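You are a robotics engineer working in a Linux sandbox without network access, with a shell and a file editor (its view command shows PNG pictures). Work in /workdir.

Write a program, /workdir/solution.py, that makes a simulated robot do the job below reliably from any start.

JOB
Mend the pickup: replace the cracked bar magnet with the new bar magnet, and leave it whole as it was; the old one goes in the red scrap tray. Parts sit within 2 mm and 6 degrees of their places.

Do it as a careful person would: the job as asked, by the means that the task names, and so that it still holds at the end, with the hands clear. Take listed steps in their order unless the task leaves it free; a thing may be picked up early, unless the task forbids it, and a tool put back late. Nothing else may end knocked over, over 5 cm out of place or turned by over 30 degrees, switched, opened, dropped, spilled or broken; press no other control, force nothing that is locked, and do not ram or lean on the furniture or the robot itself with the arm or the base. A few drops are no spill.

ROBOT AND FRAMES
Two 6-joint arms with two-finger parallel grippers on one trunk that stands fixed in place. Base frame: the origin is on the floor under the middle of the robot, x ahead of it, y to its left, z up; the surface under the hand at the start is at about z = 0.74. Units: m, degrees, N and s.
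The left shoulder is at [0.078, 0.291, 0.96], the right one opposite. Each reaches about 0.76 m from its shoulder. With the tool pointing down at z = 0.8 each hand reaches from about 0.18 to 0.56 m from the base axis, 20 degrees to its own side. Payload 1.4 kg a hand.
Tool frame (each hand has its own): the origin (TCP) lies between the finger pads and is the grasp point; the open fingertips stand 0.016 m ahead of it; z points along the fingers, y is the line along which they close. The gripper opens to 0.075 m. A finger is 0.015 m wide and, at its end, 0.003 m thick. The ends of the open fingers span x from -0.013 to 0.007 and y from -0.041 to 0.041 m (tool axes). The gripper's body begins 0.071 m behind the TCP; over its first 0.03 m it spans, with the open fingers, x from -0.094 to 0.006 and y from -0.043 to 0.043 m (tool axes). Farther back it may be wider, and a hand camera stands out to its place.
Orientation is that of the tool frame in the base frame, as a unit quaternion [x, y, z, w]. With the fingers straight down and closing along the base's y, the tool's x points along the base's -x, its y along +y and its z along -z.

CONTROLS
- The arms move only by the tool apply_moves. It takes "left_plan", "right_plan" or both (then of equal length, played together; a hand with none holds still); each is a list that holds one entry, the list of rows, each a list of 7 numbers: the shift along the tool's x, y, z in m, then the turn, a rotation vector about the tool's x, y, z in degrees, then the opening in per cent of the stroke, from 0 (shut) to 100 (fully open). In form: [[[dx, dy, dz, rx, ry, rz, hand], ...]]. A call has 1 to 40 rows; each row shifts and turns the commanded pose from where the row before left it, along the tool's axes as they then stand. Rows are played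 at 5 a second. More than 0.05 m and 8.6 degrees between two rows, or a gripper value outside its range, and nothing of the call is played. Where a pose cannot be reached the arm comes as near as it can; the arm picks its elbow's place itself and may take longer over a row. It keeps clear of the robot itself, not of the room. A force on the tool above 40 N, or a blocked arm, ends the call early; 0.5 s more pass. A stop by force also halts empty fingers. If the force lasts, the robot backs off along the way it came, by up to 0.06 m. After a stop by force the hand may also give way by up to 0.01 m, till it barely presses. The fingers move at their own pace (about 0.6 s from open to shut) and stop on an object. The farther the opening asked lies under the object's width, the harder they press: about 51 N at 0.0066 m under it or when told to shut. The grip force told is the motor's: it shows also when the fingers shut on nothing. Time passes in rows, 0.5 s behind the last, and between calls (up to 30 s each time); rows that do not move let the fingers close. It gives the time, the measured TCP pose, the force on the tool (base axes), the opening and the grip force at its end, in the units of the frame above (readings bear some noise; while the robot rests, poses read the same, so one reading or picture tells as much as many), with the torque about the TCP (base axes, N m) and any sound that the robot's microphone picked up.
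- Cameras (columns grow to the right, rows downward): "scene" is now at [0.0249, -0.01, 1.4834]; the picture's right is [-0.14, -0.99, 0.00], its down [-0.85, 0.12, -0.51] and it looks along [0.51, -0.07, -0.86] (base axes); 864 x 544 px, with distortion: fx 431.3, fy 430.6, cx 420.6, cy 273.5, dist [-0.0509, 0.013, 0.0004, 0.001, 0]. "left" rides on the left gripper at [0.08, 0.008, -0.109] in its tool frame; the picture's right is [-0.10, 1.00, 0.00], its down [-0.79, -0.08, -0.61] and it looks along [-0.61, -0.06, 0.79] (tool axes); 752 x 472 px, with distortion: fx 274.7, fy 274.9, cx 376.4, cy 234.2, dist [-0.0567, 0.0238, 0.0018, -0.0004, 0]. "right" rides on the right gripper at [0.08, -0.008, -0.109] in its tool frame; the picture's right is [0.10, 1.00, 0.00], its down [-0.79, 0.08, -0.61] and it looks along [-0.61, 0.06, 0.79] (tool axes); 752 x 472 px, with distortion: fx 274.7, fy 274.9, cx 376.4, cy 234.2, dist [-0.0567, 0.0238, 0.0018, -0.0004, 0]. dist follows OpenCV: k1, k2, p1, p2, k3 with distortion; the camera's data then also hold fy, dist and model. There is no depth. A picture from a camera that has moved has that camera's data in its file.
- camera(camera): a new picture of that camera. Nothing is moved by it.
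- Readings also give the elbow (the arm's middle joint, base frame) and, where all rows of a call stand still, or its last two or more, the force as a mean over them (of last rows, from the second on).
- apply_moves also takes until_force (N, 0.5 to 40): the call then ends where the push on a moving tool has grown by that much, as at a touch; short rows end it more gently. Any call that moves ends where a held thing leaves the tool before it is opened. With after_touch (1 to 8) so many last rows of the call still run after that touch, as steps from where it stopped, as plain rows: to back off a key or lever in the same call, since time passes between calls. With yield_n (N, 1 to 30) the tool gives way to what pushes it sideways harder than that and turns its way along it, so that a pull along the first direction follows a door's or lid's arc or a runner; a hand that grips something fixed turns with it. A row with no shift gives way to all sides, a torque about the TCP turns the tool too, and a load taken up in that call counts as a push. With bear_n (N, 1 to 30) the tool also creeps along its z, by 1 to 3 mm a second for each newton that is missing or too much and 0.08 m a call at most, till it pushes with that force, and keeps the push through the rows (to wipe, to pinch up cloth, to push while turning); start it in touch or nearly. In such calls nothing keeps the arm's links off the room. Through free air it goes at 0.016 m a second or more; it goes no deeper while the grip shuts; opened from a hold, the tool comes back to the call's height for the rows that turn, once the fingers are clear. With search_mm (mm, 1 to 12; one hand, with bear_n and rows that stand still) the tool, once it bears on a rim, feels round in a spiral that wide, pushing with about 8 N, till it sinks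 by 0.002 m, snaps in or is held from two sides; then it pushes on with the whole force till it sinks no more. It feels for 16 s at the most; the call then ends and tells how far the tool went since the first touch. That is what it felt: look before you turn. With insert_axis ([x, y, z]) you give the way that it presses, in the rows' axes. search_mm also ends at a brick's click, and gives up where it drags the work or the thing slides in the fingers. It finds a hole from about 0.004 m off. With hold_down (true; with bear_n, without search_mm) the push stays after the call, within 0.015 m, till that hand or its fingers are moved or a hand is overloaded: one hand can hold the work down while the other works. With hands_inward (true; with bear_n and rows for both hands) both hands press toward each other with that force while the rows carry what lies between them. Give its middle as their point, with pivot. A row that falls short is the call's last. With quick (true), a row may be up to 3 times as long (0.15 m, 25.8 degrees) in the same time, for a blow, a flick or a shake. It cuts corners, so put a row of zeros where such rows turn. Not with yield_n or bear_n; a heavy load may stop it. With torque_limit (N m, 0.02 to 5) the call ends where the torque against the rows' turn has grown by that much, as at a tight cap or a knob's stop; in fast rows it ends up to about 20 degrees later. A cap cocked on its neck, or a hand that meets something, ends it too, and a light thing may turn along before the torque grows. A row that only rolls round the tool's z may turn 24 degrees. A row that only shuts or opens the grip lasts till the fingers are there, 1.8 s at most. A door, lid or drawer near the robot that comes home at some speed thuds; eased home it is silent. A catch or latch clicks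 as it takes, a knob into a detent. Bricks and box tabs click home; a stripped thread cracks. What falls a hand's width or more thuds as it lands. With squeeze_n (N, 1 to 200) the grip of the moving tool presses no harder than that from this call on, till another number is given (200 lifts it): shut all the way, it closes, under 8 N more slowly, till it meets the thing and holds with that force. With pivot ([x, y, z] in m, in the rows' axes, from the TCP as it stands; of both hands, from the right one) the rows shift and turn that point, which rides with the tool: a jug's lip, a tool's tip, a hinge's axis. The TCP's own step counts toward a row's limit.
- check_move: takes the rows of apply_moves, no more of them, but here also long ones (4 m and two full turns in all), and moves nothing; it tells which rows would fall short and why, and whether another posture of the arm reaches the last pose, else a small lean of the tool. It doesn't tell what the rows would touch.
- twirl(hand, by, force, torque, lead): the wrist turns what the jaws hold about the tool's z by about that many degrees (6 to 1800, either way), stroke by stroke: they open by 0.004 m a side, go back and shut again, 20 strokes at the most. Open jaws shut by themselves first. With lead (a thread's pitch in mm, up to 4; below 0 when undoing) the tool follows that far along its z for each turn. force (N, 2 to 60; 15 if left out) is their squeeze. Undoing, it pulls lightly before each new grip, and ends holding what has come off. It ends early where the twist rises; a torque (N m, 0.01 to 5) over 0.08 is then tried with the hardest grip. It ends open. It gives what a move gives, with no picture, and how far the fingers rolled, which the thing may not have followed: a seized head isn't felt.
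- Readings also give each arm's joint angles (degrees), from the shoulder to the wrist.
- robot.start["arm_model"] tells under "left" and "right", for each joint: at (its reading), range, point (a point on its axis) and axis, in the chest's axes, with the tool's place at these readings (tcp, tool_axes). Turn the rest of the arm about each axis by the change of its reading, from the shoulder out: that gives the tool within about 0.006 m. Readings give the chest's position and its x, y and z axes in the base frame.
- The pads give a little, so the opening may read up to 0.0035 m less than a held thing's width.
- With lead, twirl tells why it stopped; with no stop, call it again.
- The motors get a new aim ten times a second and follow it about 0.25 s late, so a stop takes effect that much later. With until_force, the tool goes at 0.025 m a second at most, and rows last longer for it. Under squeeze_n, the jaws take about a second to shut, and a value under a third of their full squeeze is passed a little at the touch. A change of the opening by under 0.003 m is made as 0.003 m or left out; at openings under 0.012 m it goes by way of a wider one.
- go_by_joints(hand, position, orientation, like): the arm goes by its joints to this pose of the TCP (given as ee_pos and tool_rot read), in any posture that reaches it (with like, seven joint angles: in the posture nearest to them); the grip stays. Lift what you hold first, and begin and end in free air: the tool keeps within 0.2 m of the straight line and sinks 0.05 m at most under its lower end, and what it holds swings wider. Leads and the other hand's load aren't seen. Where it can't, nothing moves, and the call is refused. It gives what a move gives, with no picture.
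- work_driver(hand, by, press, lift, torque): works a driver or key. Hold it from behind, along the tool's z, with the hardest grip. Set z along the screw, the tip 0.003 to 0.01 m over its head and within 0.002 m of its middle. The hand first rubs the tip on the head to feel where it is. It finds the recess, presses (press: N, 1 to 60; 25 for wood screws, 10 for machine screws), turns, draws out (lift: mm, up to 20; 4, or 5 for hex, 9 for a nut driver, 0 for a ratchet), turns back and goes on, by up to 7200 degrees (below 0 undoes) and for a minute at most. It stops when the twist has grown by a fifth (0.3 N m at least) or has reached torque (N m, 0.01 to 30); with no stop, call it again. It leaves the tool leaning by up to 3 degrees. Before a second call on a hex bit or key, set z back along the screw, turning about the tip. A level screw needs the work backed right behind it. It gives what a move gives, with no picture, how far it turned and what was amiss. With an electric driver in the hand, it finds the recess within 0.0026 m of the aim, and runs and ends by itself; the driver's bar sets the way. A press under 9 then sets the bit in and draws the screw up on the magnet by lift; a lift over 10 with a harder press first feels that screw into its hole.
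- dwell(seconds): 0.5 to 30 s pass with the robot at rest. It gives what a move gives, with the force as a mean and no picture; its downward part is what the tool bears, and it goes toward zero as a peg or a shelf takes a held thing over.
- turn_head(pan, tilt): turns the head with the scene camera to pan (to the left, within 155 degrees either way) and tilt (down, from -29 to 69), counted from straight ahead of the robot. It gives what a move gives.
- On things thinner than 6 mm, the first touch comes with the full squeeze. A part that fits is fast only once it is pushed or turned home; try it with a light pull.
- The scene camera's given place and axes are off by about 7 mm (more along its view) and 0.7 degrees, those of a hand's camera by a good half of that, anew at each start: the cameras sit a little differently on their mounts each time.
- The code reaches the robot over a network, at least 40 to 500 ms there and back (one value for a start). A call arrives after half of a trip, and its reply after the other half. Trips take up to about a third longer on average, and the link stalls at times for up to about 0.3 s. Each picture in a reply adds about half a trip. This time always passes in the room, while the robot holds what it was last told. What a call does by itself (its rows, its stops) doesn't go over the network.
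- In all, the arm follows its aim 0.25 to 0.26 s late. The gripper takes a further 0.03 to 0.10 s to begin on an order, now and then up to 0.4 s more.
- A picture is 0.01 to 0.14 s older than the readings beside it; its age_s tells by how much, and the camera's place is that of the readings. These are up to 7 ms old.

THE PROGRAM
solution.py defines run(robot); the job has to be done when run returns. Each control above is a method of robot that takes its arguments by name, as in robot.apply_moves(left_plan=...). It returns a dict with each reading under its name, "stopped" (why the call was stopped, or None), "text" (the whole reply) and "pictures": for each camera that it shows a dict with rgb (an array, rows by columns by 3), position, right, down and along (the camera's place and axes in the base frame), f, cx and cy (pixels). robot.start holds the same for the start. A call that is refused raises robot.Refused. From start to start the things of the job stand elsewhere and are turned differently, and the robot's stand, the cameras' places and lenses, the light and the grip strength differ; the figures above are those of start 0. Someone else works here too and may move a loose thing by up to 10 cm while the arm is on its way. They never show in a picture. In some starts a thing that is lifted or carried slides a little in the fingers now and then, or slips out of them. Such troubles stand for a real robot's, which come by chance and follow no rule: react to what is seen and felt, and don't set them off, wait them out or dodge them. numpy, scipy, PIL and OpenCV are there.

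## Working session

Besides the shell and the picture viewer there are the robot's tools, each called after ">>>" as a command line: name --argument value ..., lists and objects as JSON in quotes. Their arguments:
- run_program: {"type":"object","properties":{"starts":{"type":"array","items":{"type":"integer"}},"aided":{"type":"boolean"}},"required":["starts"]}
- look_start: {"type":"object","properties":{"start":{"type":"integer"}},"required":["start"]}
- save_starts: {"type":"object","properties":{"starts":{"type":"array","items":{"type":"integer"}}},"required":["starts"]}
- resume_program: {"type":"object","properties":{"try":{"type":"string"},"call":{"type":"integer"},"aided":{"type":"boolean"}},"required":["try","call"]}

Start 0 reads:
t: 0.0
left_ee_pos: [0.2941, 0.1618, 0.972]
left_tool_rot: [0.002, 1.0, 0.004, 0.004]
left_wrist_force: [0.1, -0.4, -0.2]
left_moment: [0.01, 0.03, -0.02]
left_opening: 0.075
left_finger_force: 0.1
left_joint angles: [26.8, 8.3, 0.0, 97.5, 74.1, 90.6, 26.6]
left_elbow: [0.1121, 0.2739, 1.221]
right_ee_pos: [0.3141, -0.13, 0.9768]
right_tool_rot: [-0.001, 1.0, 0.007, 0.017]
right_wrist_force: [-0.1, -0.1, -0.5]
right_moment: [0.02, -0.03, -0.01]
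right_opening: 0.075
right_finger_force: 0.1
right_joint angles: [29.9, 13.6, 0.0, 89.7, 74.6, 90.3, 29.8]
right_elbow: [0.1312, -0.2589, 1.217]
chest position: [0.0001, 0.0002, 0.96]
chest axes: [[1.0, 0.0, 0.0], [0.0, 1.0, 0.0], [0.0, 0.0, 1.0]]
head pan, tilt: [-8.0, 59.3]
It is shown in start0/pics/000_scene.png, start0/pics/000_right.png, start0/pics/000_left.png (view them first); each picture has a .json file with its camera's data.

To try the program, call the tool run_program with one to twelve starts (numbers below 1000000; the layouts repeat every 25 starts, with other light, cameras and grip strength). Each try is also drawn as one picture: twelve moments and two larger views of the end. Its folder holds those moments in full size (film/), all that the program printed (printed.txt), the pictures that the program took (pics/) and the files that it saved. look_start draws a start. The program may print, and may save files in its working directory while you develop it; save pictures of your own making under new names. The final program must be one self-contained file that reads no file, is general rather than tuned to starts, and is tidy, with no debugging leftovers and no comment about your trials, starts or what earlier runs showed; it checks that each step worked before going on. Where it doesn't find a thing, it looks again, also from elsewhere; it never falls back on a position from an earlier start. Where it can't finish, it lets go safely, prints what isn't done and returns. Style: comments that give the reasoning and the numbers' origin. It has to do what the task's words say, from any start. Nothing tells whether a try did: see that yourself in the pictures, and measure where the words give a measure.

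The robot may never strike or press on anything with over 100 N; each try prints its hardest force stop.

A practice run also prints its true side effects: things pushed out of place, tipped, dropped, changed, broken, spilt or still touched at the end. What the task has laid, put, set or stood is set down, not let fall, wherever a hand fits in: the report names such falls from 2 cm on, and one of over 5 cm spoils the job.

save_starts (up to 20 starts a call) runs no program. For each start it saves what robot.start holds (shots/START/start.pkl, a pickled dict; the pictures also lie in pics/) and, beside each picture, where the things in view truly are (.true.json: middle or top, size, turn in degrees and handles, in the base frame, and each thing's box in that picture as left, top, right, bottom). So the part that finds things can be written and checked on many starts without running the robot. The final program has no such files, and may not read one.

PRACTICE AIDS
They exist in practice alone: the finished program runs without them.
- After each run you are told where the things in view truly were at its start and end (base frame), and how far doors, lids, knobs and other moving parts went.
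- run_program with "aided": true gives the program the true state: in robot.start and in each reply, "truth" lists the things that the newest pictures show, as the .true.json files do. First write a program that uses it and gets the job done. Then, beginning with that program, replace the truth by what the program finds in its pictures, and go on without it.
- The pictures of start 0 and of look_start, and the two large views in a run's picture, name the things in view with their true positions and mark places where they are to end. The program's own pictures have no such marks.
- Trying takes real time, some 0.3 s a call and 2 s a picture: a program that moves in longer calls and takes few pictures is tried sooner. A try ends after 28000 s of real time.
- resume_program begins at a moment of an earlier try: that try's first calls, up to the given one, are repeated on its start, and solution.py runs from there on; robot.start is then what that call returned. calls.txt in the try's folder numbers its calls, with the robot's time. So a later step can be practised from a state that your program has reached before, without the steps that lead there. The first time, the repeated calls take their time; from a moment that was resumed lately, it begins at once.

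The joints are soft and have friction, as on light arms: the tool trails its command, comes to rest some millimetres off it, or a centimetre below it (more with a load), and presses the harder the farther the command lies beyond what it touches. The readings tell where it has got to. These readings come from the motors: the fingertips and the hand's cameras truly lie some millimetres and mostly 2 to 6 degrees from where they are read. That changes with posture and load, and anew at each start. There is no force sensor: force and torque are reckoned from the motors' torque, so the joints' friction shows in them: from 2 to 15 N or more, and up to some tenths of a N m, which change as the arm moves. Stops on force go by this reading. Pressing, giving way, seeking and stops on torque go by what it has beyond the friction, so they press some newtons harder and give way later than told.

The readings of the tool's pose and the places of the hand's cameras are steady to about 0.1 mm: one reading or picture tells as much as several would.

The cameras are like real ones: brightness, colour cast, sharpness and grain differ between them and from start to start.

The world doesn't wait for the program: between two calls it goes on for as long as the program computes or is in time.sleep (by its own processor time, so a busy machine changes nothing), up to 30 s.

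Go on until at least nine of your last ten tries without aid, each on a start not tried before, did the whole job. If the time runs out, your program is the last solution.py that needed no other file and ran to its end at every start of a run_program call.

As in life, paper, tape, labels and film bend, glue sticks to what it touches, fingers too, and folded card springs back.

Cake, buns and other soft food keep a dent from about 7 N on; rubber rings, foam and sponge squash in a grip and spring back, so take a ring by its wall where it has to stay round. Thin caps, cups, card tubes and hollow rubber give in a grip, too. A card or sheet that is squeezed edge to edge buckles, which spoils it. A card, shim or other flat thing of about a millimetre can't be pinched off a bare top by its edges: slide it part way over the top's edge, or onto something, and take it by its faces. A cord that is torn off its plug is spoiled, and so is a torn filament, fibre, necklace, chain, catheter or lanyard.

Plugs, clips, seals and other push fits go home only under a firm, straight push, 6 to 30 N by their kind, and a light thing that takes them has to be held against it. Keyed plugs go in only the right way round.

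```bash
cd /workdir; ls -laR . | head -50; cat start0/pics/*.json; nproc; free -g
```

```text
.:
total 16
drwxr-xr-x  4 agent agent 4096 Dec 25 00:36 .
drwxr-xr-x 22 root  root  4096 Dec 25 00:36 ..
drwxr-xr-x  2 agent agent 4096 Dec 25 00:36 pics
drwxr-xr-x  3 agent agent 4096 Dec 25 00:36 start0

./pics:
total 8
drwxr-xr-x 2 agent agent 4096 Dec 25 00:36 .
drwxr-xr-x 4 agent agent 4096 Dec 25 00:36 ..

./start0:
total 12
drwxr-xr-x 3 agent agent 4096 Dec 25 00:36 .
drwxr-xr-x 4 agent agent 4096 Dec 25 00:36 ..
drwxr-xr-x 2 agent agent 4096 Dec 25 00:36 pics

./start0/pics:
total 1592
drwxr-xr-x 2 agent agent   4096 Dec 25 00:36 .
drwxr-xr-x 3 agent agent   4096 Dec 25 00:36 ..
-rw-r--r-- 1 agent agent    276 Jan  1  1970 000_left.json
-rw-r--r-- 1 agent agent 460936 Jan  1  1970 000_left.png
-rw-r--r-- 1 agent agent    277 Jan  1  1970 000_right.json
-rw-r--r-- 1 agent agent 466327 Jan  1  1970 000_right.png
-rw-r--r-- 1 agent agent    272 Jan  1  1970 000_scene.json
-rw-r--r-- 1 agent agent 677933 Jan  1  1970 000_scene.png
{"position": [0.2124, 0.1685, 1.0811], "right": [0.1008, 0.9948, 0.0092], "down": [0.7825, -0.0849, 0.6169], "along": [0.6145, -0.0549, -0.787], "f": 274.7, "cx": 376.4, "cy": 234.2, "fy": 274.9, "dist": [-0.0567, 0.0238, 0.0018, -0.0004, 0], "model": "radial", "age_s": 0.04}{"position": [0.2312, -0.1397, 1.0834], "right": [-0.0987, 0.9951, 0.0105], "down": [0.7654, 0.0692, 0.6399], "along": [0.636, 0.0713, -0.7684], "f": 274.7, "cx": 376.4, "cy": 234.2, "fy": 274.9, "dist": [-0.0567, 0.0238, 0.0018, -0.0004, 0], "model": "radial", "age_s": 0.034}{"position": [0.0249, -0.01, 1.4834], "right": [-0.14, -0.9902, 0.0], "down": [-0.8513, 0.1204, -0.5106], "along": [0.5056, -0.0715, -0.8598], "f": 431.3, "cx": 420.6, "cy": 273.5, "fy": 430.6, "dist": [-0.0509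, 0.013, 0.0004, 0.001, 0], "model": "radial", "age_s": 0.022}2
               total        used        free      shared  buff/cache   available
Mem:               3           0           3           0           0           3
Swap:              0           0           0
```

View /workdir/start0/pics/000_scene.png

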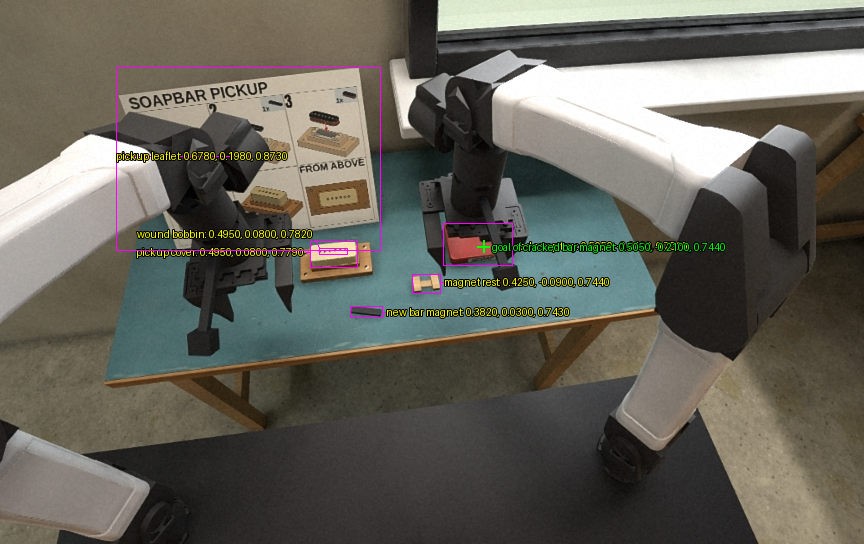

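View /workdir/start0/pics/000_right.png

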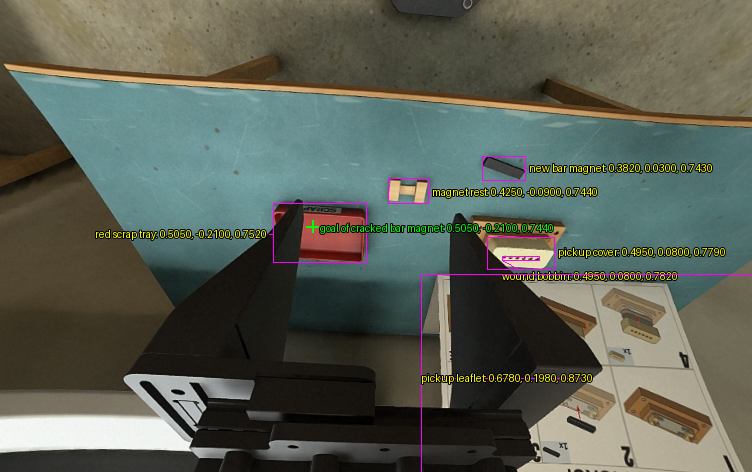

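View /workdir/start0/pics/000_left.png

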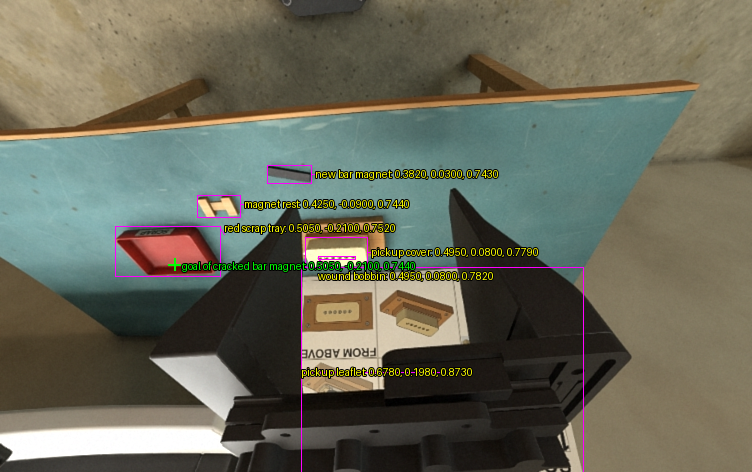

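>>> save_starts --starts '[0,1,2,3,4,5,6,7,8,9,10,11,12,13,14,15,16,17,18,19]'

```text
shots/0: start.pkl, pics/000_scene.true.json, pics/000_right.true.json, pics/000_left.true.json
shots/1: start.pkl, pics/000_scene.true.json, pics/000_right.true.json, pics/000_left.true.json
shots/2: start.pkl, pics/000_scene.true.json, pics/000_right.true.json, pics/000_left.true.json
shots/3: start.pkl, pics/000_scene.true.json, pics/000_right.true.json, pics/000_left.true.json
shots/4: start.pkl, pics/000_scene.true.json, pics/000_right.true.json, pics/000_left.true.json
shots/5: start.pkl, pics/000_scene.true.json, pics/000_right.true.json, pics/000_left.true.json
shots/6: start.pkl, pics/000_scene.true.json, pics/000_right.true.json, pics/000_left.true.json
shots/7: start.pkl, pics/000_scene.true.json, pics/000_right.true.json, pics/000_left.true.json
shots/8: start.pkl, pics/000_scene.true.json, pics/000_right.true.json, pics/000_left.true.json
shots/9: start.pkl, pics/000_scene.true.json, pics/000_right.true.json, pics/000_left.true.json
shots/10: start.pkl, pics/000_scene.true.json, pics/000_right.true.json, pics/000_left.true.json
shots/11: start.pkl, pics/000_scene.true.json, pics/000_right.true.json, pics/000_left.true.json
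shots/12: start.pkl, pics/000_scene.true.json, pics/000_right.true.json, pics/000_left.true.json
shots/13: start.pkl, pics/000_scene.true.json, pics/000_right.true.json, pics/000_left.true.json
shots/14: start.pkl, pics/000_scene.true.json, pics/000_right.true.json, pics/000_left.true.json
shots/15: start.pkl, pics/000_scene.true.json, pics/000_right.true.json, pics/000_left.true.json
shots/16: start.pkl, pics/000_scene.true.json, pics/000_right.true.json, pics/000_left.true.json
shots/17: start.pkl, pics/000_scene.true.json, pics/000_right.true.json, pics/000_left.true.json
shots/18: start.pkl, pics/000_scene.true.json, pics/000_right.true.json, pics/000_left.true.json
shots/19: start.pkl, pics/000_scene.true.json, pics/000_right.true.json, pics/000_left.true.json
```

>>> look_start --start 1

```text
t: 0.0
left_ee_pos: [0.3481, 0.2529, 0.9724]
left_tool_rot: [-0.001, 1.0, -0.002, 0.005]
left_wrist_force: [0.2, -0.4, 0.3]
left_moment: [0.0, 0.04, -0.01]
left_opening: 0.0749
left_finger_force: 0.2
left_joint angles: [8.0, 13.3, 0.0, 91.4, 74.8, 89.9, 8.1]
left_elbow: [0.14, 0.2891, 1.217]
right_ee_pos: [0.2695, -0.0372, 0.9985]
right_tool_rot: [-0.002, 1.0, 0.01, 0.001]
right_wrist_force: [-0.6, 0.7, -0.1]
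right_moment: [0.01, -0.01, -0.04]
right_opening: 0.0749
right_finger_force: 0.1
right_joint angles: [45.7, 20.3, 0.0, 76.4, 82.5, 89.2, 45.5]
right_elbow: [0.1379, -0.2201, 1.2079]
chest position: [-0.0, -0.0, 0.96]
chest axes: [[1.0, 0.0, 0.0], [0.0, 1.0, 0.0], [0.0, 0.0, 1.0]]
head pan, tilt: [3.0, 55.4]
pictures: runs/002_start1/pics/000_scene.png, runs/002_start1/pics/000_right.png, runs/002_start1/pics/000_left.png
```

```bash
cd /workdir; ls shots/0 shots/0/pics; for f in shots/0/pics/*.true.json; do echo $f; cat $f; echo; done; python3 -c "
import pickle
d=pickle.load(open('shots/0/start.pkl','rb'))
for k,v in d.items():
    if k=='pictures':
        for c,p in v.items(): print(c,{a:(b if a!='rgb' else b.shape) for a,b in p.items()})
    else: print(k,repr(v))
"
```

```text
shots/0:
pics
start.pkl

shots/0/pics:
000_left.json
000_left.png
000_left.true.json
000_right.json
000_right.png
000_right.true.json
000_scene.json
000_scene.png
000_scene.true.json
shots/0/pics/000_left.true.json
{"time_s": 0.0, "things": [{"name": "new bar magnet", "centre": [0.382, 0.03, 0.743], "size": [0.056, 0.012, 0.006], "yaw": 75.0, "tilt": 0, "foot_top_z": [0.74, 0.746], "box": [267, 165, 311, 183]}, {"name": "wound bobbin", "centre": [0.495, 0.08, 0.782], "size": [0.08, 0.029, 0.012], "yaw": -90.0, "tilt": 0, "foot_top_z": [0.776, 0.788], "box": [318, 256, 355, 259]}, {"name": "pickup cover", "centre": [0.495, 0.08, 0.779], "size": [0.087, 0.036, 0.022], "yaw": -90.0, "tilt": 0, "foot_top_z": [0.768, 0.79], "box": [305, 237, 367, 267]}, {"name": "red scrap tray", "top": [0.505, -0.21, 0.744], "size": [0.124, 0.084], "yaw": -90.0}, {"name": "magnet rest", "centre": [0.425, -0.09, 0.744], "size": [0.05, 0.032, 0.008], "yaw": -90.0, "tilt": 0, "foot_top_z": [0.74, 0.748], "box": [197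, 195, 240, 217]}, {"name": "red scrap tray", "centre": [0.505, -0.21, 0.752], "size": [0.13, 0.09, 0.024], "yaw": -90.0, "tilt": 0, "foot_top_z": [0.74, 0.764], "box": [115, 226, 220, 276]}, {"name": "pickup leaflet", "centre": [0.678, 0.198, 0.873], "size": [0.42, 0.193, 0.265], "yaw": -88.0, "tilt": 0, "foot_top_z": [0.74, 1.005], "box": [301, 267, 583, 474]}]}
shots/0/pics/000_right.true.json
{"time_s": 0.0, "things": [{"name": "new bar magnet", "centre": [0.382, 0.03, 0.743], "size": [0.056, 0.012, 0.006], "yaw": 75.0, "tilt": 0, "foot_top_z": [0.74, 0.746], "box": [482, 156, 525, 180]}, {"name": "wound bobbin", "centre": [0.495, 0.08, 0.782], "size": [0.08, 0.029, 0.012], "yaw": -90.0, "tilt": 0, "foot_top_z": [0.776, 0.788], "box": [502, 256, 539, 260]}, {"name": "pickup cover", "centre": [0.495, 0.08, 0.779], "size": [0.087, 0.036, 0.022], "yaw": -90.0, "tilt": 0, "foot_top_z": [0.768, 0.79], "box": [487, 237, 554, 269]}, {"name": "red scrap tray", "top": [0.505, -0.21, 0.744], "size": [0.124, 0.084], "yaw": -90.0}, {"name": "magnet rest", "centre": [0.425, -0.09, 0.744], "size": [0.05, 0.032, 0.008], "yaw": -90.0, "tilt": 0, "foot_top_z": [0.74, 0.748], "box": [388, 178, 428, 203]}, {"name": "red scrap tray", "centre": [0.505, -0.21, 0.752], "size": [0.13, 0.09, 0.024], "yaw": -90.0, "tilt": 0, "foot_top_z": [0.74, 0.764], "box": [273, 203, 366, 262]}, {"name": "pickup leaflet", "centre": [0.678, 0.198, 0.873], "size": [0.42, 0.193, 0.265], "yaw": -88.0, "tilt": 0, "foot_top_z": [0.74, 1.005], "box": [421, 274, 752, 485]}]}
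shots/0/pics/000_scene.true.json
{"time_s": 0.0, "things": [{"name": "new bar magnet", "centre": [0.382, 0.03, 0.743], "size": [0.056, 0.012, 0.006], "yaw": 75.0, "tilt": 0, "foot_top_z": [0.74, 0.746], "box": [350, 306, 382, 317]}, {"name": "wound bobbin", "centre": [0.495, 0.08, 0.782], "size": [0.08, 0.029, 0.012], "yaw": -90.0, "tilt": 0, "foot_top_z": [0.776, 0.788], "box": [319, 248, 347, 254]}, {"name": "pickup cover", "centre": [0.495, 0.08, 0.779], "size": [0.087, 0.036, 0.022], "yaw": -90.0, "tilt": 0, "foot_top_z": [0.768, 0.79], "box": [310, 241, 357, 267]}, {"name": "red scrap tray", "top": [0.505, -0.21, 0.744], "size": [0.124, 0.084], "yaw": -90.0}, {"name": "magnet rest", "centre": [0.425, -0.09, 0.744], "size": [0.05, 0.032, 0.008], "yaw": -90.0, "tilt": 0, "foot_top_z": [0.74, 0.748], "box": [412, 274, 440, 293]}, {"name": "red scrap tray", "centre": [0.505, -0.21, 0.752], "size": [0.13, 0.09, 0.024], "yaw": -90.0, "tilt": 0, "foot_top_z": [0.74, 0.764], "box": [443, 223, 512, 265]}, {"name": "pickup leaflet", "centre": [0.678, 0.198, 0.873], "size": [0.42, 0.193, 0.265], "yaw": -88.0, "tilt": 0, "foot_top_z": [0.74, 1.005], "box": [116, 67, 380, 250]}]}
stopped None
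text 't: 0.0\nleft_ee_pos: [0.2941, 0.1618, 0.972]\nleft_tool_rot: [0.002, 1.0, 0.004, 0.004]\nleft_wrist_force: [0.1, -0.4, -0.2]\nleft_moment: [0.01, 0.03, -0.02]\nleft_opening: 0.075\nleft_finger_force: 0.1\nleft_joint angles: [26.8, 8.3, 0.0, 97.5, 74.1, 90.6, 26.6]\nleft_elbow: [0.1121, 0.2739, 1.221]\nright_ee_pos: [0.3141, -0.13, 0.9768]\nright_tool_rot: [-0.001, 1.0, 0.007, 0.017]\nright_wrist_force: [-0.1, -0.1, -0.5]\nright_moment: [0.02, -0.03, -0.01]\nright_opening: 0.075\nright_finger_force: 0.1\nright_joint angles: [29.9, 13.6, 0.0, 89.7, 74.6, 90.3, 29.8]\nright_elbow: [0.1312, -0.2589, 1.217]\nchest position: [0.0001, 0.0002, 0.96]\nchest axes: [[1.0, 0.0, 0.0], [0.0, 1.0, 0.0], [0.0, 0.0, 1.0]]\nhead pan, tilt: [-8.0, 59.3]'
t 0.0
left_ee_pos [0.2941, 0.1618, 0.972]
left_tool_rot [0.002, 1.0, 0.004, 0.004]
left_wrist_force [0.1, -0.4, -0.2]
left_moment [0.01, 0.03, -0.02]
left_opening 0.075
left_finger_force 0.1
left_joint angles [26.8, 8.3, 0.0, 97.5, 74.1, 90.6, 26.6]
left_elbow [0.1121, 0.2739, 1.221]
right_ee_pos [0.3141, -0.13, 0.9768]
right_tool_rot [-0.001, 1.0, 0.007, 0.017]
right_wrist_force [-0.1, -0.1, -0.5]
right_moment [0.02, -0.03, -0.01]
right_opening 0.075
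right_finger_force 0.1
right_joint angles [29.9, 13.6, 0.0, 89.7, 74.6, 90.3, 29.8]
right_elbow [0.1312, -0.2589, 1.217]
chest position [0.0001, 0.0002, 0.96]
chest axes [[1.0, 0.0, 0.0], [0.0, 1.0, 0.0], [0.0, 0.0, 1.0]]
head pan, tilt [-8.0, 59.3]
scene {'position': array([ 0.0249, -0.01  ,  1.4834]), 'right': array([-0.14  , -0.9902,  0.    ]), 'down': array([-0.8513,  0.1204, -0.5106]), 'along': array([ 0.5056, -0.0715, -0.8598]), 'f': 431.3, 'cx': 420.6, 'cy': 273.5, 'fy': 430.6, 'dist': array([-0.0509,  0.013 ,  0.0004,  0.001 ,  0.    ]), 'model': 'radial', 'age_s': 0.022, 'rgb': (544, 864, 3)}
right {'position': array([ 0.2312, -0.1397,  1.0834]), 'right': array([-0.0987,  0.9951,  0.0105]), 'down': array([0.7654, 0.0692, 0.6399]), 'along': array([ 0.636 ,  0.0713, -0.7684]), 'f': 274.7, 'cx': 376.4, 'cy': 234.2, 'fy': 274.9, 'dist': array([-0.0567,  0.0238,  0.0018, -0.0004,  0.    ]), 'model': 'radial', 'age_s': 0.034, 'rgb': (472, 752, 3)}
left {'position': array([0.2124, 0.1685, 1.0811]), 'right': array([0.1008, 0.9948, 0.0092]), 'down': array([ 0.7825, -0.0849,  0.6169]), 'along': array([ 0.6145, -0.0549, -0.787 ]), 'f': 274.7, 'cx': 376.4, 'cy': 234.2, 'fy': 274.9, 'dist': array([-0.0567,  0.0238,  0.0018, -0.0004,  0.    ]), 'model': 'radial', 'age_s': 0.04, 'rgb': (472, 752, 3)}
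arm_model {'left': {'at': [26.76, 8.25, 0.0, 97.5, 74.09, 90.59, 26.6], 'range': [[-148.0, 173.0], [-88.0, 118.0], [0.0, 0.0], [2.0, 175.0], [-88.0, 88.0], [2.0, 178.0], [-118.0, 118.0]], 'point': [[0.06, 0.3, -0.0409], [0.0778, 0.291, 0.0], [0.0778, 0.291, 0.0], [0.1117, 0.2739, 0.2613], [0.3368, 0.1604, 0.2525], [0.3722, 0.1426, 0.1786], [0.3372, 0.1606, 0.1432]], 'axis': [[0.0, 0.0, -1.0], [0.4502, 0.8929, 0.0], [0.0, 0.0, 0.0], [0.4502, 0.8929, 0.0], [0.4502, 0.8929, 0.0], [0.8929, -0.4502, 0.0027], [-0.007, -0.008, 0.9999]], 'slides': [False, False, False, False, False, False, False], 'tcp': [0.2941, 0.1618, 0.0119], 'tool_axes': [[-1.0, 0.0029, -0.007], [0.0028, 1.0, 0.008], [0.007, 0.008, -0.9999]]}, 'right': {'at': [29.87, 13.64, 0.0, 89.67, 74.59, 90.32, 29.76], 'range': [[-148.0, 173.0], [-88.0, 118.0], [0.0, 0.0], [2.0, 175.0], [-88.0, 88.0], [2.0, 178.0], [-118.0, 118.0]], 'point': [[0.06, -0.3, -0.0409], [0.0773, -0.29, 0.0], [0.0773, -0.29, 0.0], [0.1313, -0.259, 0.2566], [0.35, -0.1334, 0.2586], [0.3866, -0.1124, 0.1861], [0.3536, -0.1316, 0.1493]], 'axis': [[0.0, 0.0, 1.0], [-0.498, 0.8672, 0.0], [0.0, 0.0, 0.0], [-0.498, 0.8672, 0.0], [-0.498, 0.8672, 0.0], [-0.8666, -0.4977, -0.0368], [0.0346, 0.0135, -0.9993]], 'slides': [False, False, False, False, False, False, False], 'tcp': [0.3142, -0.1299, 0.0169], 'tool_axes': [[-0.9994, -0.0016, -0.0347], [-0.0021, 0.9999, 0.0135], [0.0346, 0.0135, -0.9993]]}}
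```

View /workdir/runs/002_start1/pics/000_scene.png

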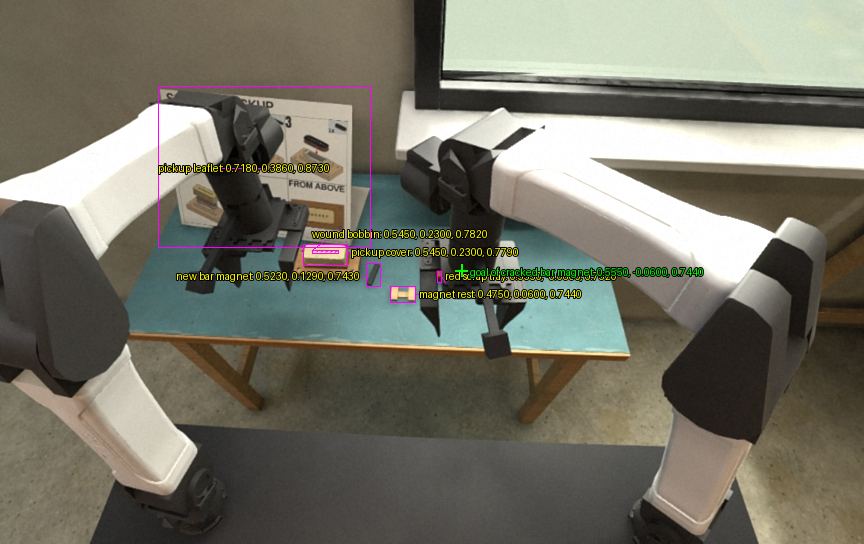

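>>> save_starts --starts '[20,21,22,23,24,25,26,27,28,29,30,31,32,33,34,35,36,37,38,39]'

```text
shots/20: start.pkl, pics/000_scene.true.json, pics/000_right.true.json, pics/000_left.true.json
shots/21: start.pkl, pics/000_scene.true.json, pics/000_right.true.json, pics/000_left.true.json
shots/22: start.pkl, pics/000_scene.true.json, pics/000_right.true.json, pics/000_left.true.json
shots/23: start.pkl, pics/000_scene.true.json, pics/000_right.true.json, pics/000_left.true.json
shots/24: start.pkl, pics/000_scene.true.json, pics/000_right.true.json, pics/000_left.true.json
shots/25: start.pkl, pics/000_scene.true.json, pics/000_right.true.json, pics/000_left.true.json
shots/26: start.pkl, pics/000_scene.true.json, pics/000_right.true.json, pics/000_left.true.json
shots/27: start.pkl, pics/000_scene.true.json, pics/000_right.true.json, pics/000_left.true.json
shots/28: start.pkl, pics/000_scene.true.json, pics/000_right.true.json, pics/000_left.true.json
shots/29: start.pkl, pics/000_scene.true.json, pics/000_right.true.json, pics/000_left.true.json
shots/30: start.pkl, pics/000_scene.true.json, pics/000_right.true.json, pics/000_left.true.json
shots/31: start.pkl, pics/000_scene.true.json, pics/000_right.true.json, pics/000_left.true.json
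shots/32: start.pkl, pics/000_scene.true.json, pics/000_right.true.json, pics/000_left.true.json
shots/33: start.pkl, pics/000_scene.true.json, pics/000_right.true.json, pics/000_left.true.json
shots/34: start.pkl, pics/000_scene.true.json, pics/000_right.true.json, pics/000_left.true.json
shots/35: start.pkl, pics/000_scene.true.json, pics/000_right.true.json, pics/000_left.true.json
shots/36: start.pkl, pics/000_scene.true.json, pics/000_right.true.json, pics/000_left.true.json
shots/37: start.pkl, pics/000_scene.true.json, pics/000_right.true.json, pics/000_left.true.json
shots/38: start.pkl, pics/000_scene.true.json, pics/000_right.true.json, pics/000_left.true.json
shots/39: start.pkl, pics/000_scene.true.json, pics/000_right.true.json, pics/000_left.true.json
```

```bash
cd /workdir; cat > tab.py <<'E'
import json,pickle,glob,os
for s in range(40):
    if not os.path.exists(f'shots/{s}/start.pkl'): continue
    T={}
    for c in ['scene','left','right']:
        for t in json.load(open(f'shots/{s}/pics/000_{c}.true.json'))['things']:
            if 'centre' in t: T[t['name']]=t
    d=pickle.load(open(f'shots/{s}/start.pkl','rb'))
    print(s,' | '.join(f"{n[:12]} {T[n]['centre'][0]:.3f},{T[n]['centre'][1]:.3f},{T[n]['foot_top_z'][0]:.3f} {T[n]['yaw']:.0f}" for n in sorted(T) if n!='wound bobbin'), d['head pan, tilt'])
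E
python3 tab.py
```

```text
0 magnet rest 0.425,-0.090,0.740 -90 | new bar magn 0.382,0.030,0.740 75 | pickup cover 0.495,0.080,0.768 -90 | pickup leafl 0.678,0.198,0.740 -88 | red scrap tr 0.505,-0.210,0.740 -90 [-8.0, 59.3]
1 magnet rest 0.475,0.060,0.740 -90 | new bar magn 0.523,0.129,0.740 166 | pickup cover 0.545,0.230,0.768 -90 | pickup leafl 0.718,0.386,0.740 -97 | red scrap tr 0.555,-0.060,0.740 -90 [3.0, 55.4]
2 magnet rest 0.475,-0.040,0.740 -90 | new bar magn 0.452,0.205,0.740 -75 | pickup cover 0.545,0.130,0.768 -90 | red scrap tr 0.555,-0.160,0.740 -90 [1.0, 55.7]
3 magnet rest 0.475,-0.040,0.740 -90 | new bar magn 0.404,0.084,0.740 59 | pickup cover 0.545,0.130,0.768 -90 | pickup leafl 0.735,0.264,0.740 -91 | red scrap tr 0.555,-0.160,0.740 -90 [11.4, 48.8]
4 magnet rest 0.475,0.010,0.740 -90 | new bar magn 0.449,0.122,0.740 120 | pickup cover 0.545,0.180,0.768 -90 | pickup leafl 0.739,0.333,0.740 -92 | red scrap tr 0.555,-0.110,0.740 -90 [-0.2, 56.5]
5 magnet rest 0.475,0.010,0.740 -90 | new bar magn 0.401,0.052,0.740 112 | pickup cover 0.545,0.180,0.768 -90 | pickup leafl 0.748,0.276,0.740 -90 | red scrap tr 0.555,-0.110,0.740 -90 [10.6, 57.4]
6 magnet rest 0.425,0.010,0.740 -90 | new bar magn 0.350,0.196,0.740 58 | pickup cover 0.495,0.180,0.768 -90 | pickup leafl 0.660,0.283,0.740 -94 | red scrap tr 0.505,-0.110,0.740 -90 [2.8, 60.2]
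7 magnet rest 0.425,-0.090,0.740 -90 | new bar magn 0.359,-0.141,0.740 -127 | pickup cover 0.495,0.080,0.768 -90 | pickup leafl 0.658,0.256,0.740 -85 | red scrap tr 0.505,-0.210,0.740 -90 [-8.7, 57.7]
8 magnet rest 0.425,-0.090,0.740 -90 | new bar magn 0.544,0.181,0.740 138 | pickup cover 0.495,0.080,0.768 -90 | pickup leafl 0.695,0.213,0.740 -89 | red scrap tr 0.505,-0.210,0.740 -90 [-6.7, 56.1]
9 magnet rest 0.425,-0.040,0.740 -90 | new bar magn 0.540,0.029,0.740 33 | pickup cover 0.495,0.130,0.768 -90 | pickup leafl 0.684,0.294,0.740 -92 | red scrap tr 0.505,-0.160,0.740 -90 [-12.1, 68.8]
10 magnet rest 0.475,-0.040,0.740 -90 | new bar magn 0.453,0.052,0.740 -169 | pickup cover 0.545,0.130,0.768 -90 | red scrap tr 0.555,-0.160,0.740 -90 [3.3, 55.7]
11 magnet rest 0.425,0.010,0.740 -90 | new bar magn 0.358,0.087,0.740 107 | pickup cover 0.495,0.180,0.768 -90 | pickup leafl 0.637,0.329,0.740 -87 | red scrap tr 0.505,-0.110,0.740 -90 [3.0, 59.2]
12 magnet rest 0.425,-0.040,0.740 -90 | new bar magn 0.384,-0.119,0.740 -163 | pickup cover 0.495,0.130,0.768 -90 | red scrap tr 0.505,-0.160,0.740 -90 [-12.3, 58.1]
13 magnet rest 0.475,0.010,0.740 -90 | new bar magn 0.458,0.241,0.740 -157 | pickup cover 0.545,0.180,0.768 -90 | pickup leafl 0.716,0.339,0.740 -87 | red scrap tr 0.555,-0.110,0.740 -90 [-2.1, 59.7]
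14 magnet rest 0.475,0.060,0.740 -90 | new bar magn 0.417,0.087,0.740 -116 | pickup cover 0.545,0.230,0.768 -90 | pickup leafl 0.702,0.362,0.740 -86 | red scrap tr 0.555,-0.060,0.740 -90 [12.2, 56.4]
15 magnet rest 0.475,-0.040,0.740 -90 | new bar magn 0.464,0.058,0.740 -39 | pickup cover 0.545,0.130,0.768 -90 | red scrap tr 0.555,-0.160,0.740 -90 [1.5, 55.4]
16 magnet rest 0.425,0.010,0.740 -90 | new bar magn 0.346,0.155,0.740 -98 | pickup cover 0.495,0.180,0.768 -90 | pickup leafl 0.649,0.246,0.740 -92 | red scrap tr 0.505,-0.110,0.740 -90 [-1.3, 61.1]
17 magnet rest 0.425,0.010,0.740 -90 | new bar magn 0.569,0.017,0.740 85 | pickup cover 0.495,0.180,0.768 -90 | pickup leafl 0.673,0.283,0.740 -90 | red scrap tr 0.505,-0.110,0.740 -90 [-0.5, 56.0]
18 magnet rest 0.425,-0.040,0.740 -90 | new bar magn 0.503,0.016,0.740 -116 | pickup cover 0.495,0.130,0.768 -90 | pickup leafl 0.690,0.246,0.740 -90 | red scrap tr 0.505,-0.160,0.740 -90 [3.2, 56.8]
19 magnet rest 0.425,-0.140,0.740 -90 | new bar magn 0.370,-0.021,0.740 -43 | pickup cover 0.495,0.030,0.768 -90 | pickup leafl 0.641,0.129,0.740 -89 | red scrap tr 0.463,-0.232,0.740 -4 [-10.4, 60.5]
20 magnet rest 0.425,-0.090,0.740 -90 | new bar magn 0.377,0.033,0.740 156 | pickup cover 0.495,0.080,0.768 -90 | pickup leafl 0.651,0.171,0.740 -93 | red scrap tr 0.505,-0.210,0.740 -90 [-1.6, 52.2]
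21 magnet rest 0.475,-0.090,0.740 -90 | new bar magn 0.467,0.058,0.740 -72 | pickup cover 0.545,0.080,0.768 -90 | pickup leafl 0.728,0.193,0.740 -91 | red scrap tr 0.498,-0.187,0.740 0 [-10.4, 57.5]
22 magnet rest 0.475,-0.090,0.740 -90 | new bar magn 0.555,-0.051,0.740 -109 | pickup cover 0.545,0.080,0.768 -90 | pickup leafl 0.698,0.224,0.740 -91 | red scrap tr 0.486,-0.184,0.740 -10 [-2.1, 56.1]
23 magnet rest 0.475,-0.090,0.740 -90 | new bar magn 0.511,-0.033,0.740 159 | pickup cover 0.545,0.080,0.768 -90 | pickup leafl 0.709,0.151,0.740 -96 | red scrap tr 0.480,-0.187,0.740 176 [1.1, 57.5]
24 magnet rest 0.506,-0.046,0.740 -45 | new bar magn 0.381,0.037,0.740 -127 | pickup cover 0.435,0.124,0.768 -45 | pickup leafl 0.417,0.378,0.740 -43 | red scrap tr 0.647,-0.074,0.740 -45 [6.0, 51.5]
25 magnet rest 0.425,-0.090,0.740 -90 | new bar magn 0.382,0.030,0.740 75 | pickup cover 0.495,0.080,0.768 -90 | pickup leafl 0.678,0.198,0.740 -88 | red scrap tr 0.505,-0.210,0.740 -90 [-7.1, 59.8]
26 magnet rest 0.475,0.060,0.740 -90 | new bar magn 0.523,0.129,0.740 166 | pickup cover 0.545,0.230,0.768 -90 | red scrap tr 0.555,-0.060,0.740 -90 [6.8, 55.6]
27 magnet rest 0.475,-0.040,0.740 -90 | new bar magn 0.452,0.205,0.740 -75 | pickup cover 0.545,0.130,0.768 -90 | red scrap tr 0.555,-0.160,0.740 -90 [-4.7, 57.2]
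28 magnet rest 0.475,-0.040,0.740 -90 | new bar magn 0.404,0.084,0.740 59 | pickup cover 0.545,0.130,0.768 -90 | red scrap tr 0.555,-0.160,0.740 -90 [-19.2, 54.0]
29 magnet rest 0.475,0.010,0.740 -90 | new bar magn 0.449,0.122,0.740 120 | pickup cover 0.545,0.180,0.768 -90 | pickup leafl 0.739,0.333,0.740 -92 | red scrap tr 0.555,-0.110,0.740 -90 [-3.8, 57.2]
30 magnet rest 0.475,0.010,0.740 -90 | new bar magn 0.401,0.052,0.740 112 | pickup cover 0.545,0.180,0.768 -90 | red scrap tr 0.555,-0.110,0.740 -90 [0.6, 58.1]
31 magnet rest 0.425,0.010,0.740 -90 | new bar magn 0.350,0.196,0.740 58 | pickup cover 0.495,0.180,0.768 -90 | pickup leafl 0.660,0.283,0.740 -94 | red scrap tr 0.505,-0.110,0.740 -90 [-5.7, 60.0]
32 magnet rest 0.425,-0.090,0.740 -90 | new bar magn 0.359,-0.141,0.740 -127 | pickup cover 0.495,0.080,0.768 -90 | red scrap tr 0.505,-0.210,0.740 -90 [-20.6, 55.6]
33 magnet rest 0.425,-0.090,0.740 -90 | new bar magn 0.544,0.181,0.740 138 | pickup cover 0.495,0.080,0.768 -90 | pickup leafl 0.695,0.213,0.740 -89 | red scrap tr 0.505,-0.210,0.740 -90 [-0.7, 56.1]
34 magnet rest 0.425,-0.040,0.740 -90 | new bar magn 0.540,0.029,0.740 33 | pickup cover 0.495,0.130,0.768 -90 | pickup leafl 0.684,0.294,0.740 -92 | red scrap tr 0.505,-0.160,0.740 -90 [2.6, 57.3]
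35 magnet rest 0.475,-0.040,0.740 -90 | new bar magn 0.453,0.052,0.740 -169 | pickup cover 0.545,0.130,0.768 -90 | pickup leafl 0.714,0.298,0.740 -91 | red scrap tr 0.555,-0.160,0.740 -90 [3.7, 56.0]
36 magnet rest 0.425,0.010,0.740 -90 | new bar magn 0.358,0.087,0.740 107 | pickup cover 0.495,0.180,0.768 -90 | pickup leafl 0.637,0.329,0.740 -87 | red scrap tr 0.505,-0.110,0.740 -90 [0.1, 60.8]
37 magnet rest 0.425,-0.040,0.740 -90 | new bar magn 0.384,-0.119,0.740 -163 | pickup cover 0.495,0.130,0.768 -90 | pickup leafl 0.650,0.258,0.740 -85 | red scrap tr 0.505,-0.160,0.740 -90 [-0.9, 59.5]
38 magnet rest 0.475,0.010,0.740 -90 | new bar magn 0.458,0.241,0.740 -157 | pickup cover 0.545,0.180,0.768 -90 | pickup leafl 0.716,0.339,0.740 -87 | red scrap tr 0.555,-0.110,0.740 -90 [8.9, 53.1]
39 magnet rest 0.475,0.060,0.740 -90 | new bar magn 0.417,0.087,0.740 -116 | pickup cover 0.545,0.230,0.768 -90 | pickup leafl 0.702,0.362,0.740 -86 | red scrap tr 0.555,-0.060,0.740 -90 [14.4, 56.3]
```

```bash
cd /workdir; python3 -c "
from PIL import Image
ims=[]
for s in [19,20,21,22,23,24]:
    ims.append(Image.open(f'shots/{s}/pics/000_scene.png'))
W=Image.new('RGB',(864*2,544*3))
for i,m in enumerate(ims): W.paste(m,((i%2)*864,(i//2)*544))
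W.save('pics/m1.png')
"; python3 -c "import cv2,scipy,numpy,sys;print(cv2.__version__,scipy.__version__,numpy.__version__,sys.version)"; pip list 2>/dev/null
```

```text
4.12.0 1.16.1 2.3.5 3.13.15 (main, Aug  5 2026, 12:25:43) [GCC 15.3.0]
```

View /workdir/pics/m1.png

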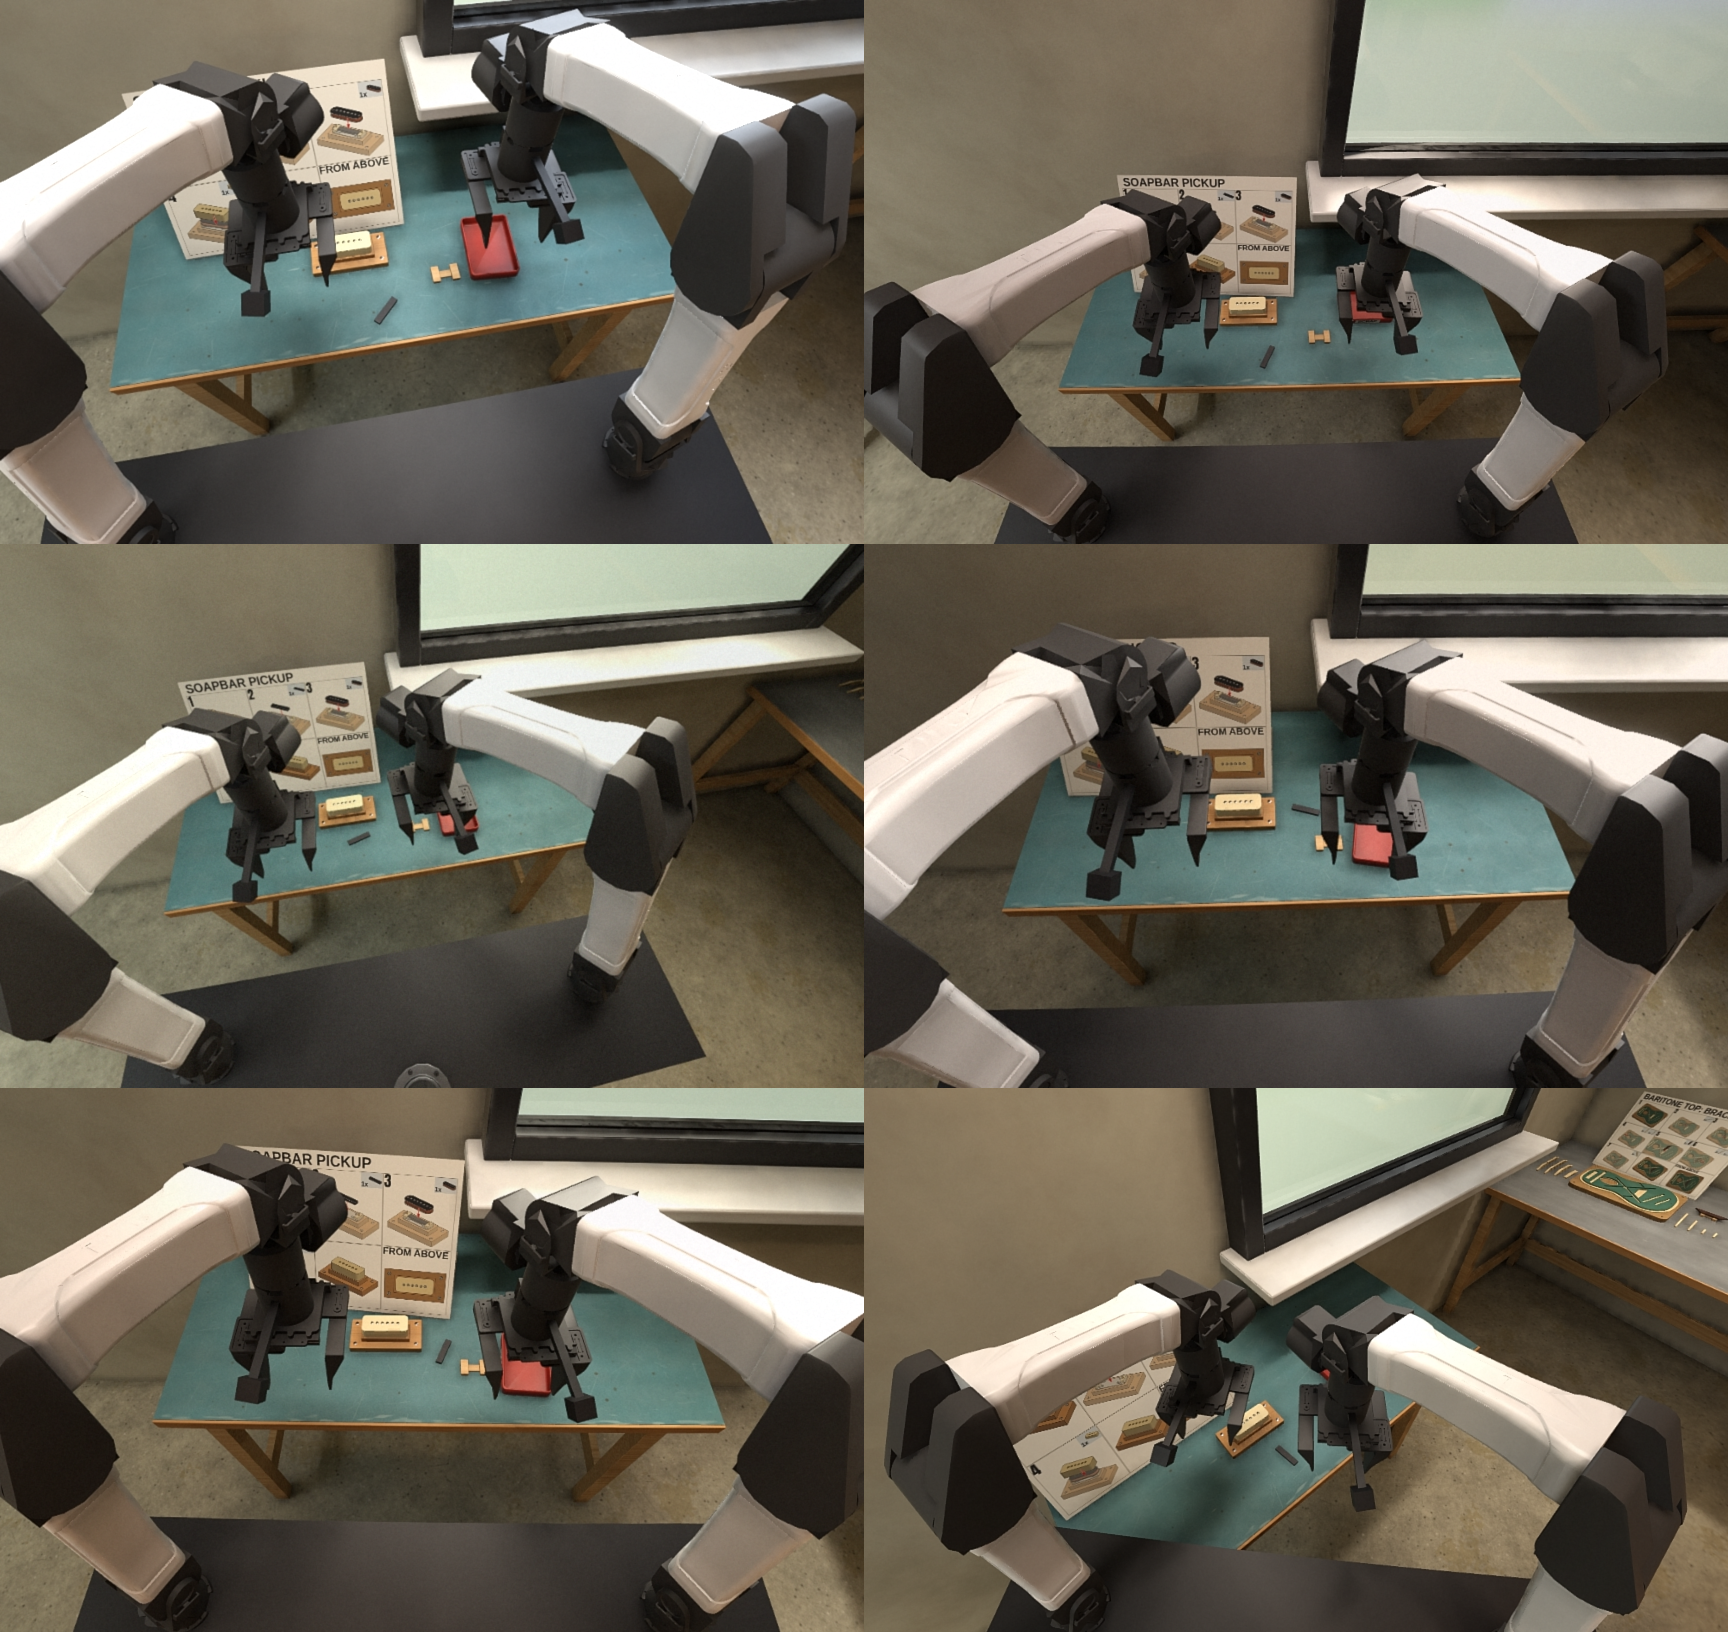

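```bash
cd /workdir; cat > solution.py <<'E'
import numpy as np, pickle
from scipy.spatial.transform import Rotation as Rot
np.set_printoptions(precision=4,suppress=True)
def down(yaw=0,pitch=0):
    return Rot.from_euler('z',yaw,degrees=True)*Rot.from_euler('y',-pitch,degrees=True)*Rot.from_quat([0,1,0,0])
class Arm:
    def __init__(s,robot,h):
        s.r=robot;s.h=h;s.last=robot.start
        s.p=np.array(robot.start[h+'_ee_pos']);s.R=Rot.from_quat(robot.start[h+'_tool_rot']);s.g=100
    def go(s,p,R,g=None,step=0.03,hold=0,**kw):
        p=np.array(p,float)
        if g is not None: s.g=g
        rv=(s.R.inv()*R).as_rotvec()
        n=max(1,int(np.ceil(max(np.linalg.norm(p-s.p)/step,np.degrees(np.linalg.norm(rv))/8))))
        rows=[];Rc=s.R
        for i in range(n):
            rows.append([*Rc.inv().apply((p-s.p)/n),*np.degrees(rv/n),s.g]);Rc=Rc*Rot.from_rotvec(rv/n)
        rows+=[[0,0,0,0,0,0,s.g]]*hold
        o=s.r.apply_moves(**{s.h+'_plan':[[list(map(float,r)) for r in rows]]},**kw)
        s.p=p;s.R=R
        print('cmd',p,'err',np.array(o[s.h+'_ee_pos'])-p,np.degrees((Rot.from_quat(o[s.h+'_tool_rot'])*R.inv()).as_rotvec()),o['stopped'],list(o['pictures']),o[s.h+'_wrist_force'])
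        return o
def run(robot):
    L=Arm(robot,'left');Rr=Arm(robot,'right')
    o=L.go([0.30,0.35,0.95],down(0))
    print(o['text']);print(o.keys()); print(o.get('truth'))
    Rr.go([0.30,-0.33,0.95],down(0))
    o=robot.turn_head(pan=15,tilt=45)
    print(o['text'])
    o=robot.camera(camera='scene');print(o['text'],o.keys())
    L.go([0.40,0.20,0.93],down(0,30))
    robot.camera(camera='left')
    L.go([0.42,0.20,0.88],down(0,45))
    robot.camera(camera='left')
    L.go([0.44,0.08,0.90],down(0))
    L.go([0.495,0.08,0.86],down(0))
    robot.camera(camera='left')
    L.go([0.495,0.08,0.83],down(0))
    robot.camera(camera='left')
    L.go([0.495,0.08,0.83],down(0),hold=3)
    L.go([0.495,0.08,0.83],down(0),hold=3)
    L.go([0.495,0.08,0.84],down(90))
    robot.camera(camera='left')
    L.go([0.495,0.08,0.84],down(0))
    L.go([0.495,0.08,0.84],down(-90))
    robot.camera(camera='left')
    L.go([0.425,-0.09,0.84],down(0))
    L.go([0.425,-0.09,0.80],down(0))
    robot.camera(camera='left')
    L.go([0.382,0.03,0.80],down(0))
    robot.camera(camera='left')
    L.go([0.382,0.03,0.80],down(0),g=0)
    robot.camera(camera='left')
E
```

```text
(no output)
```

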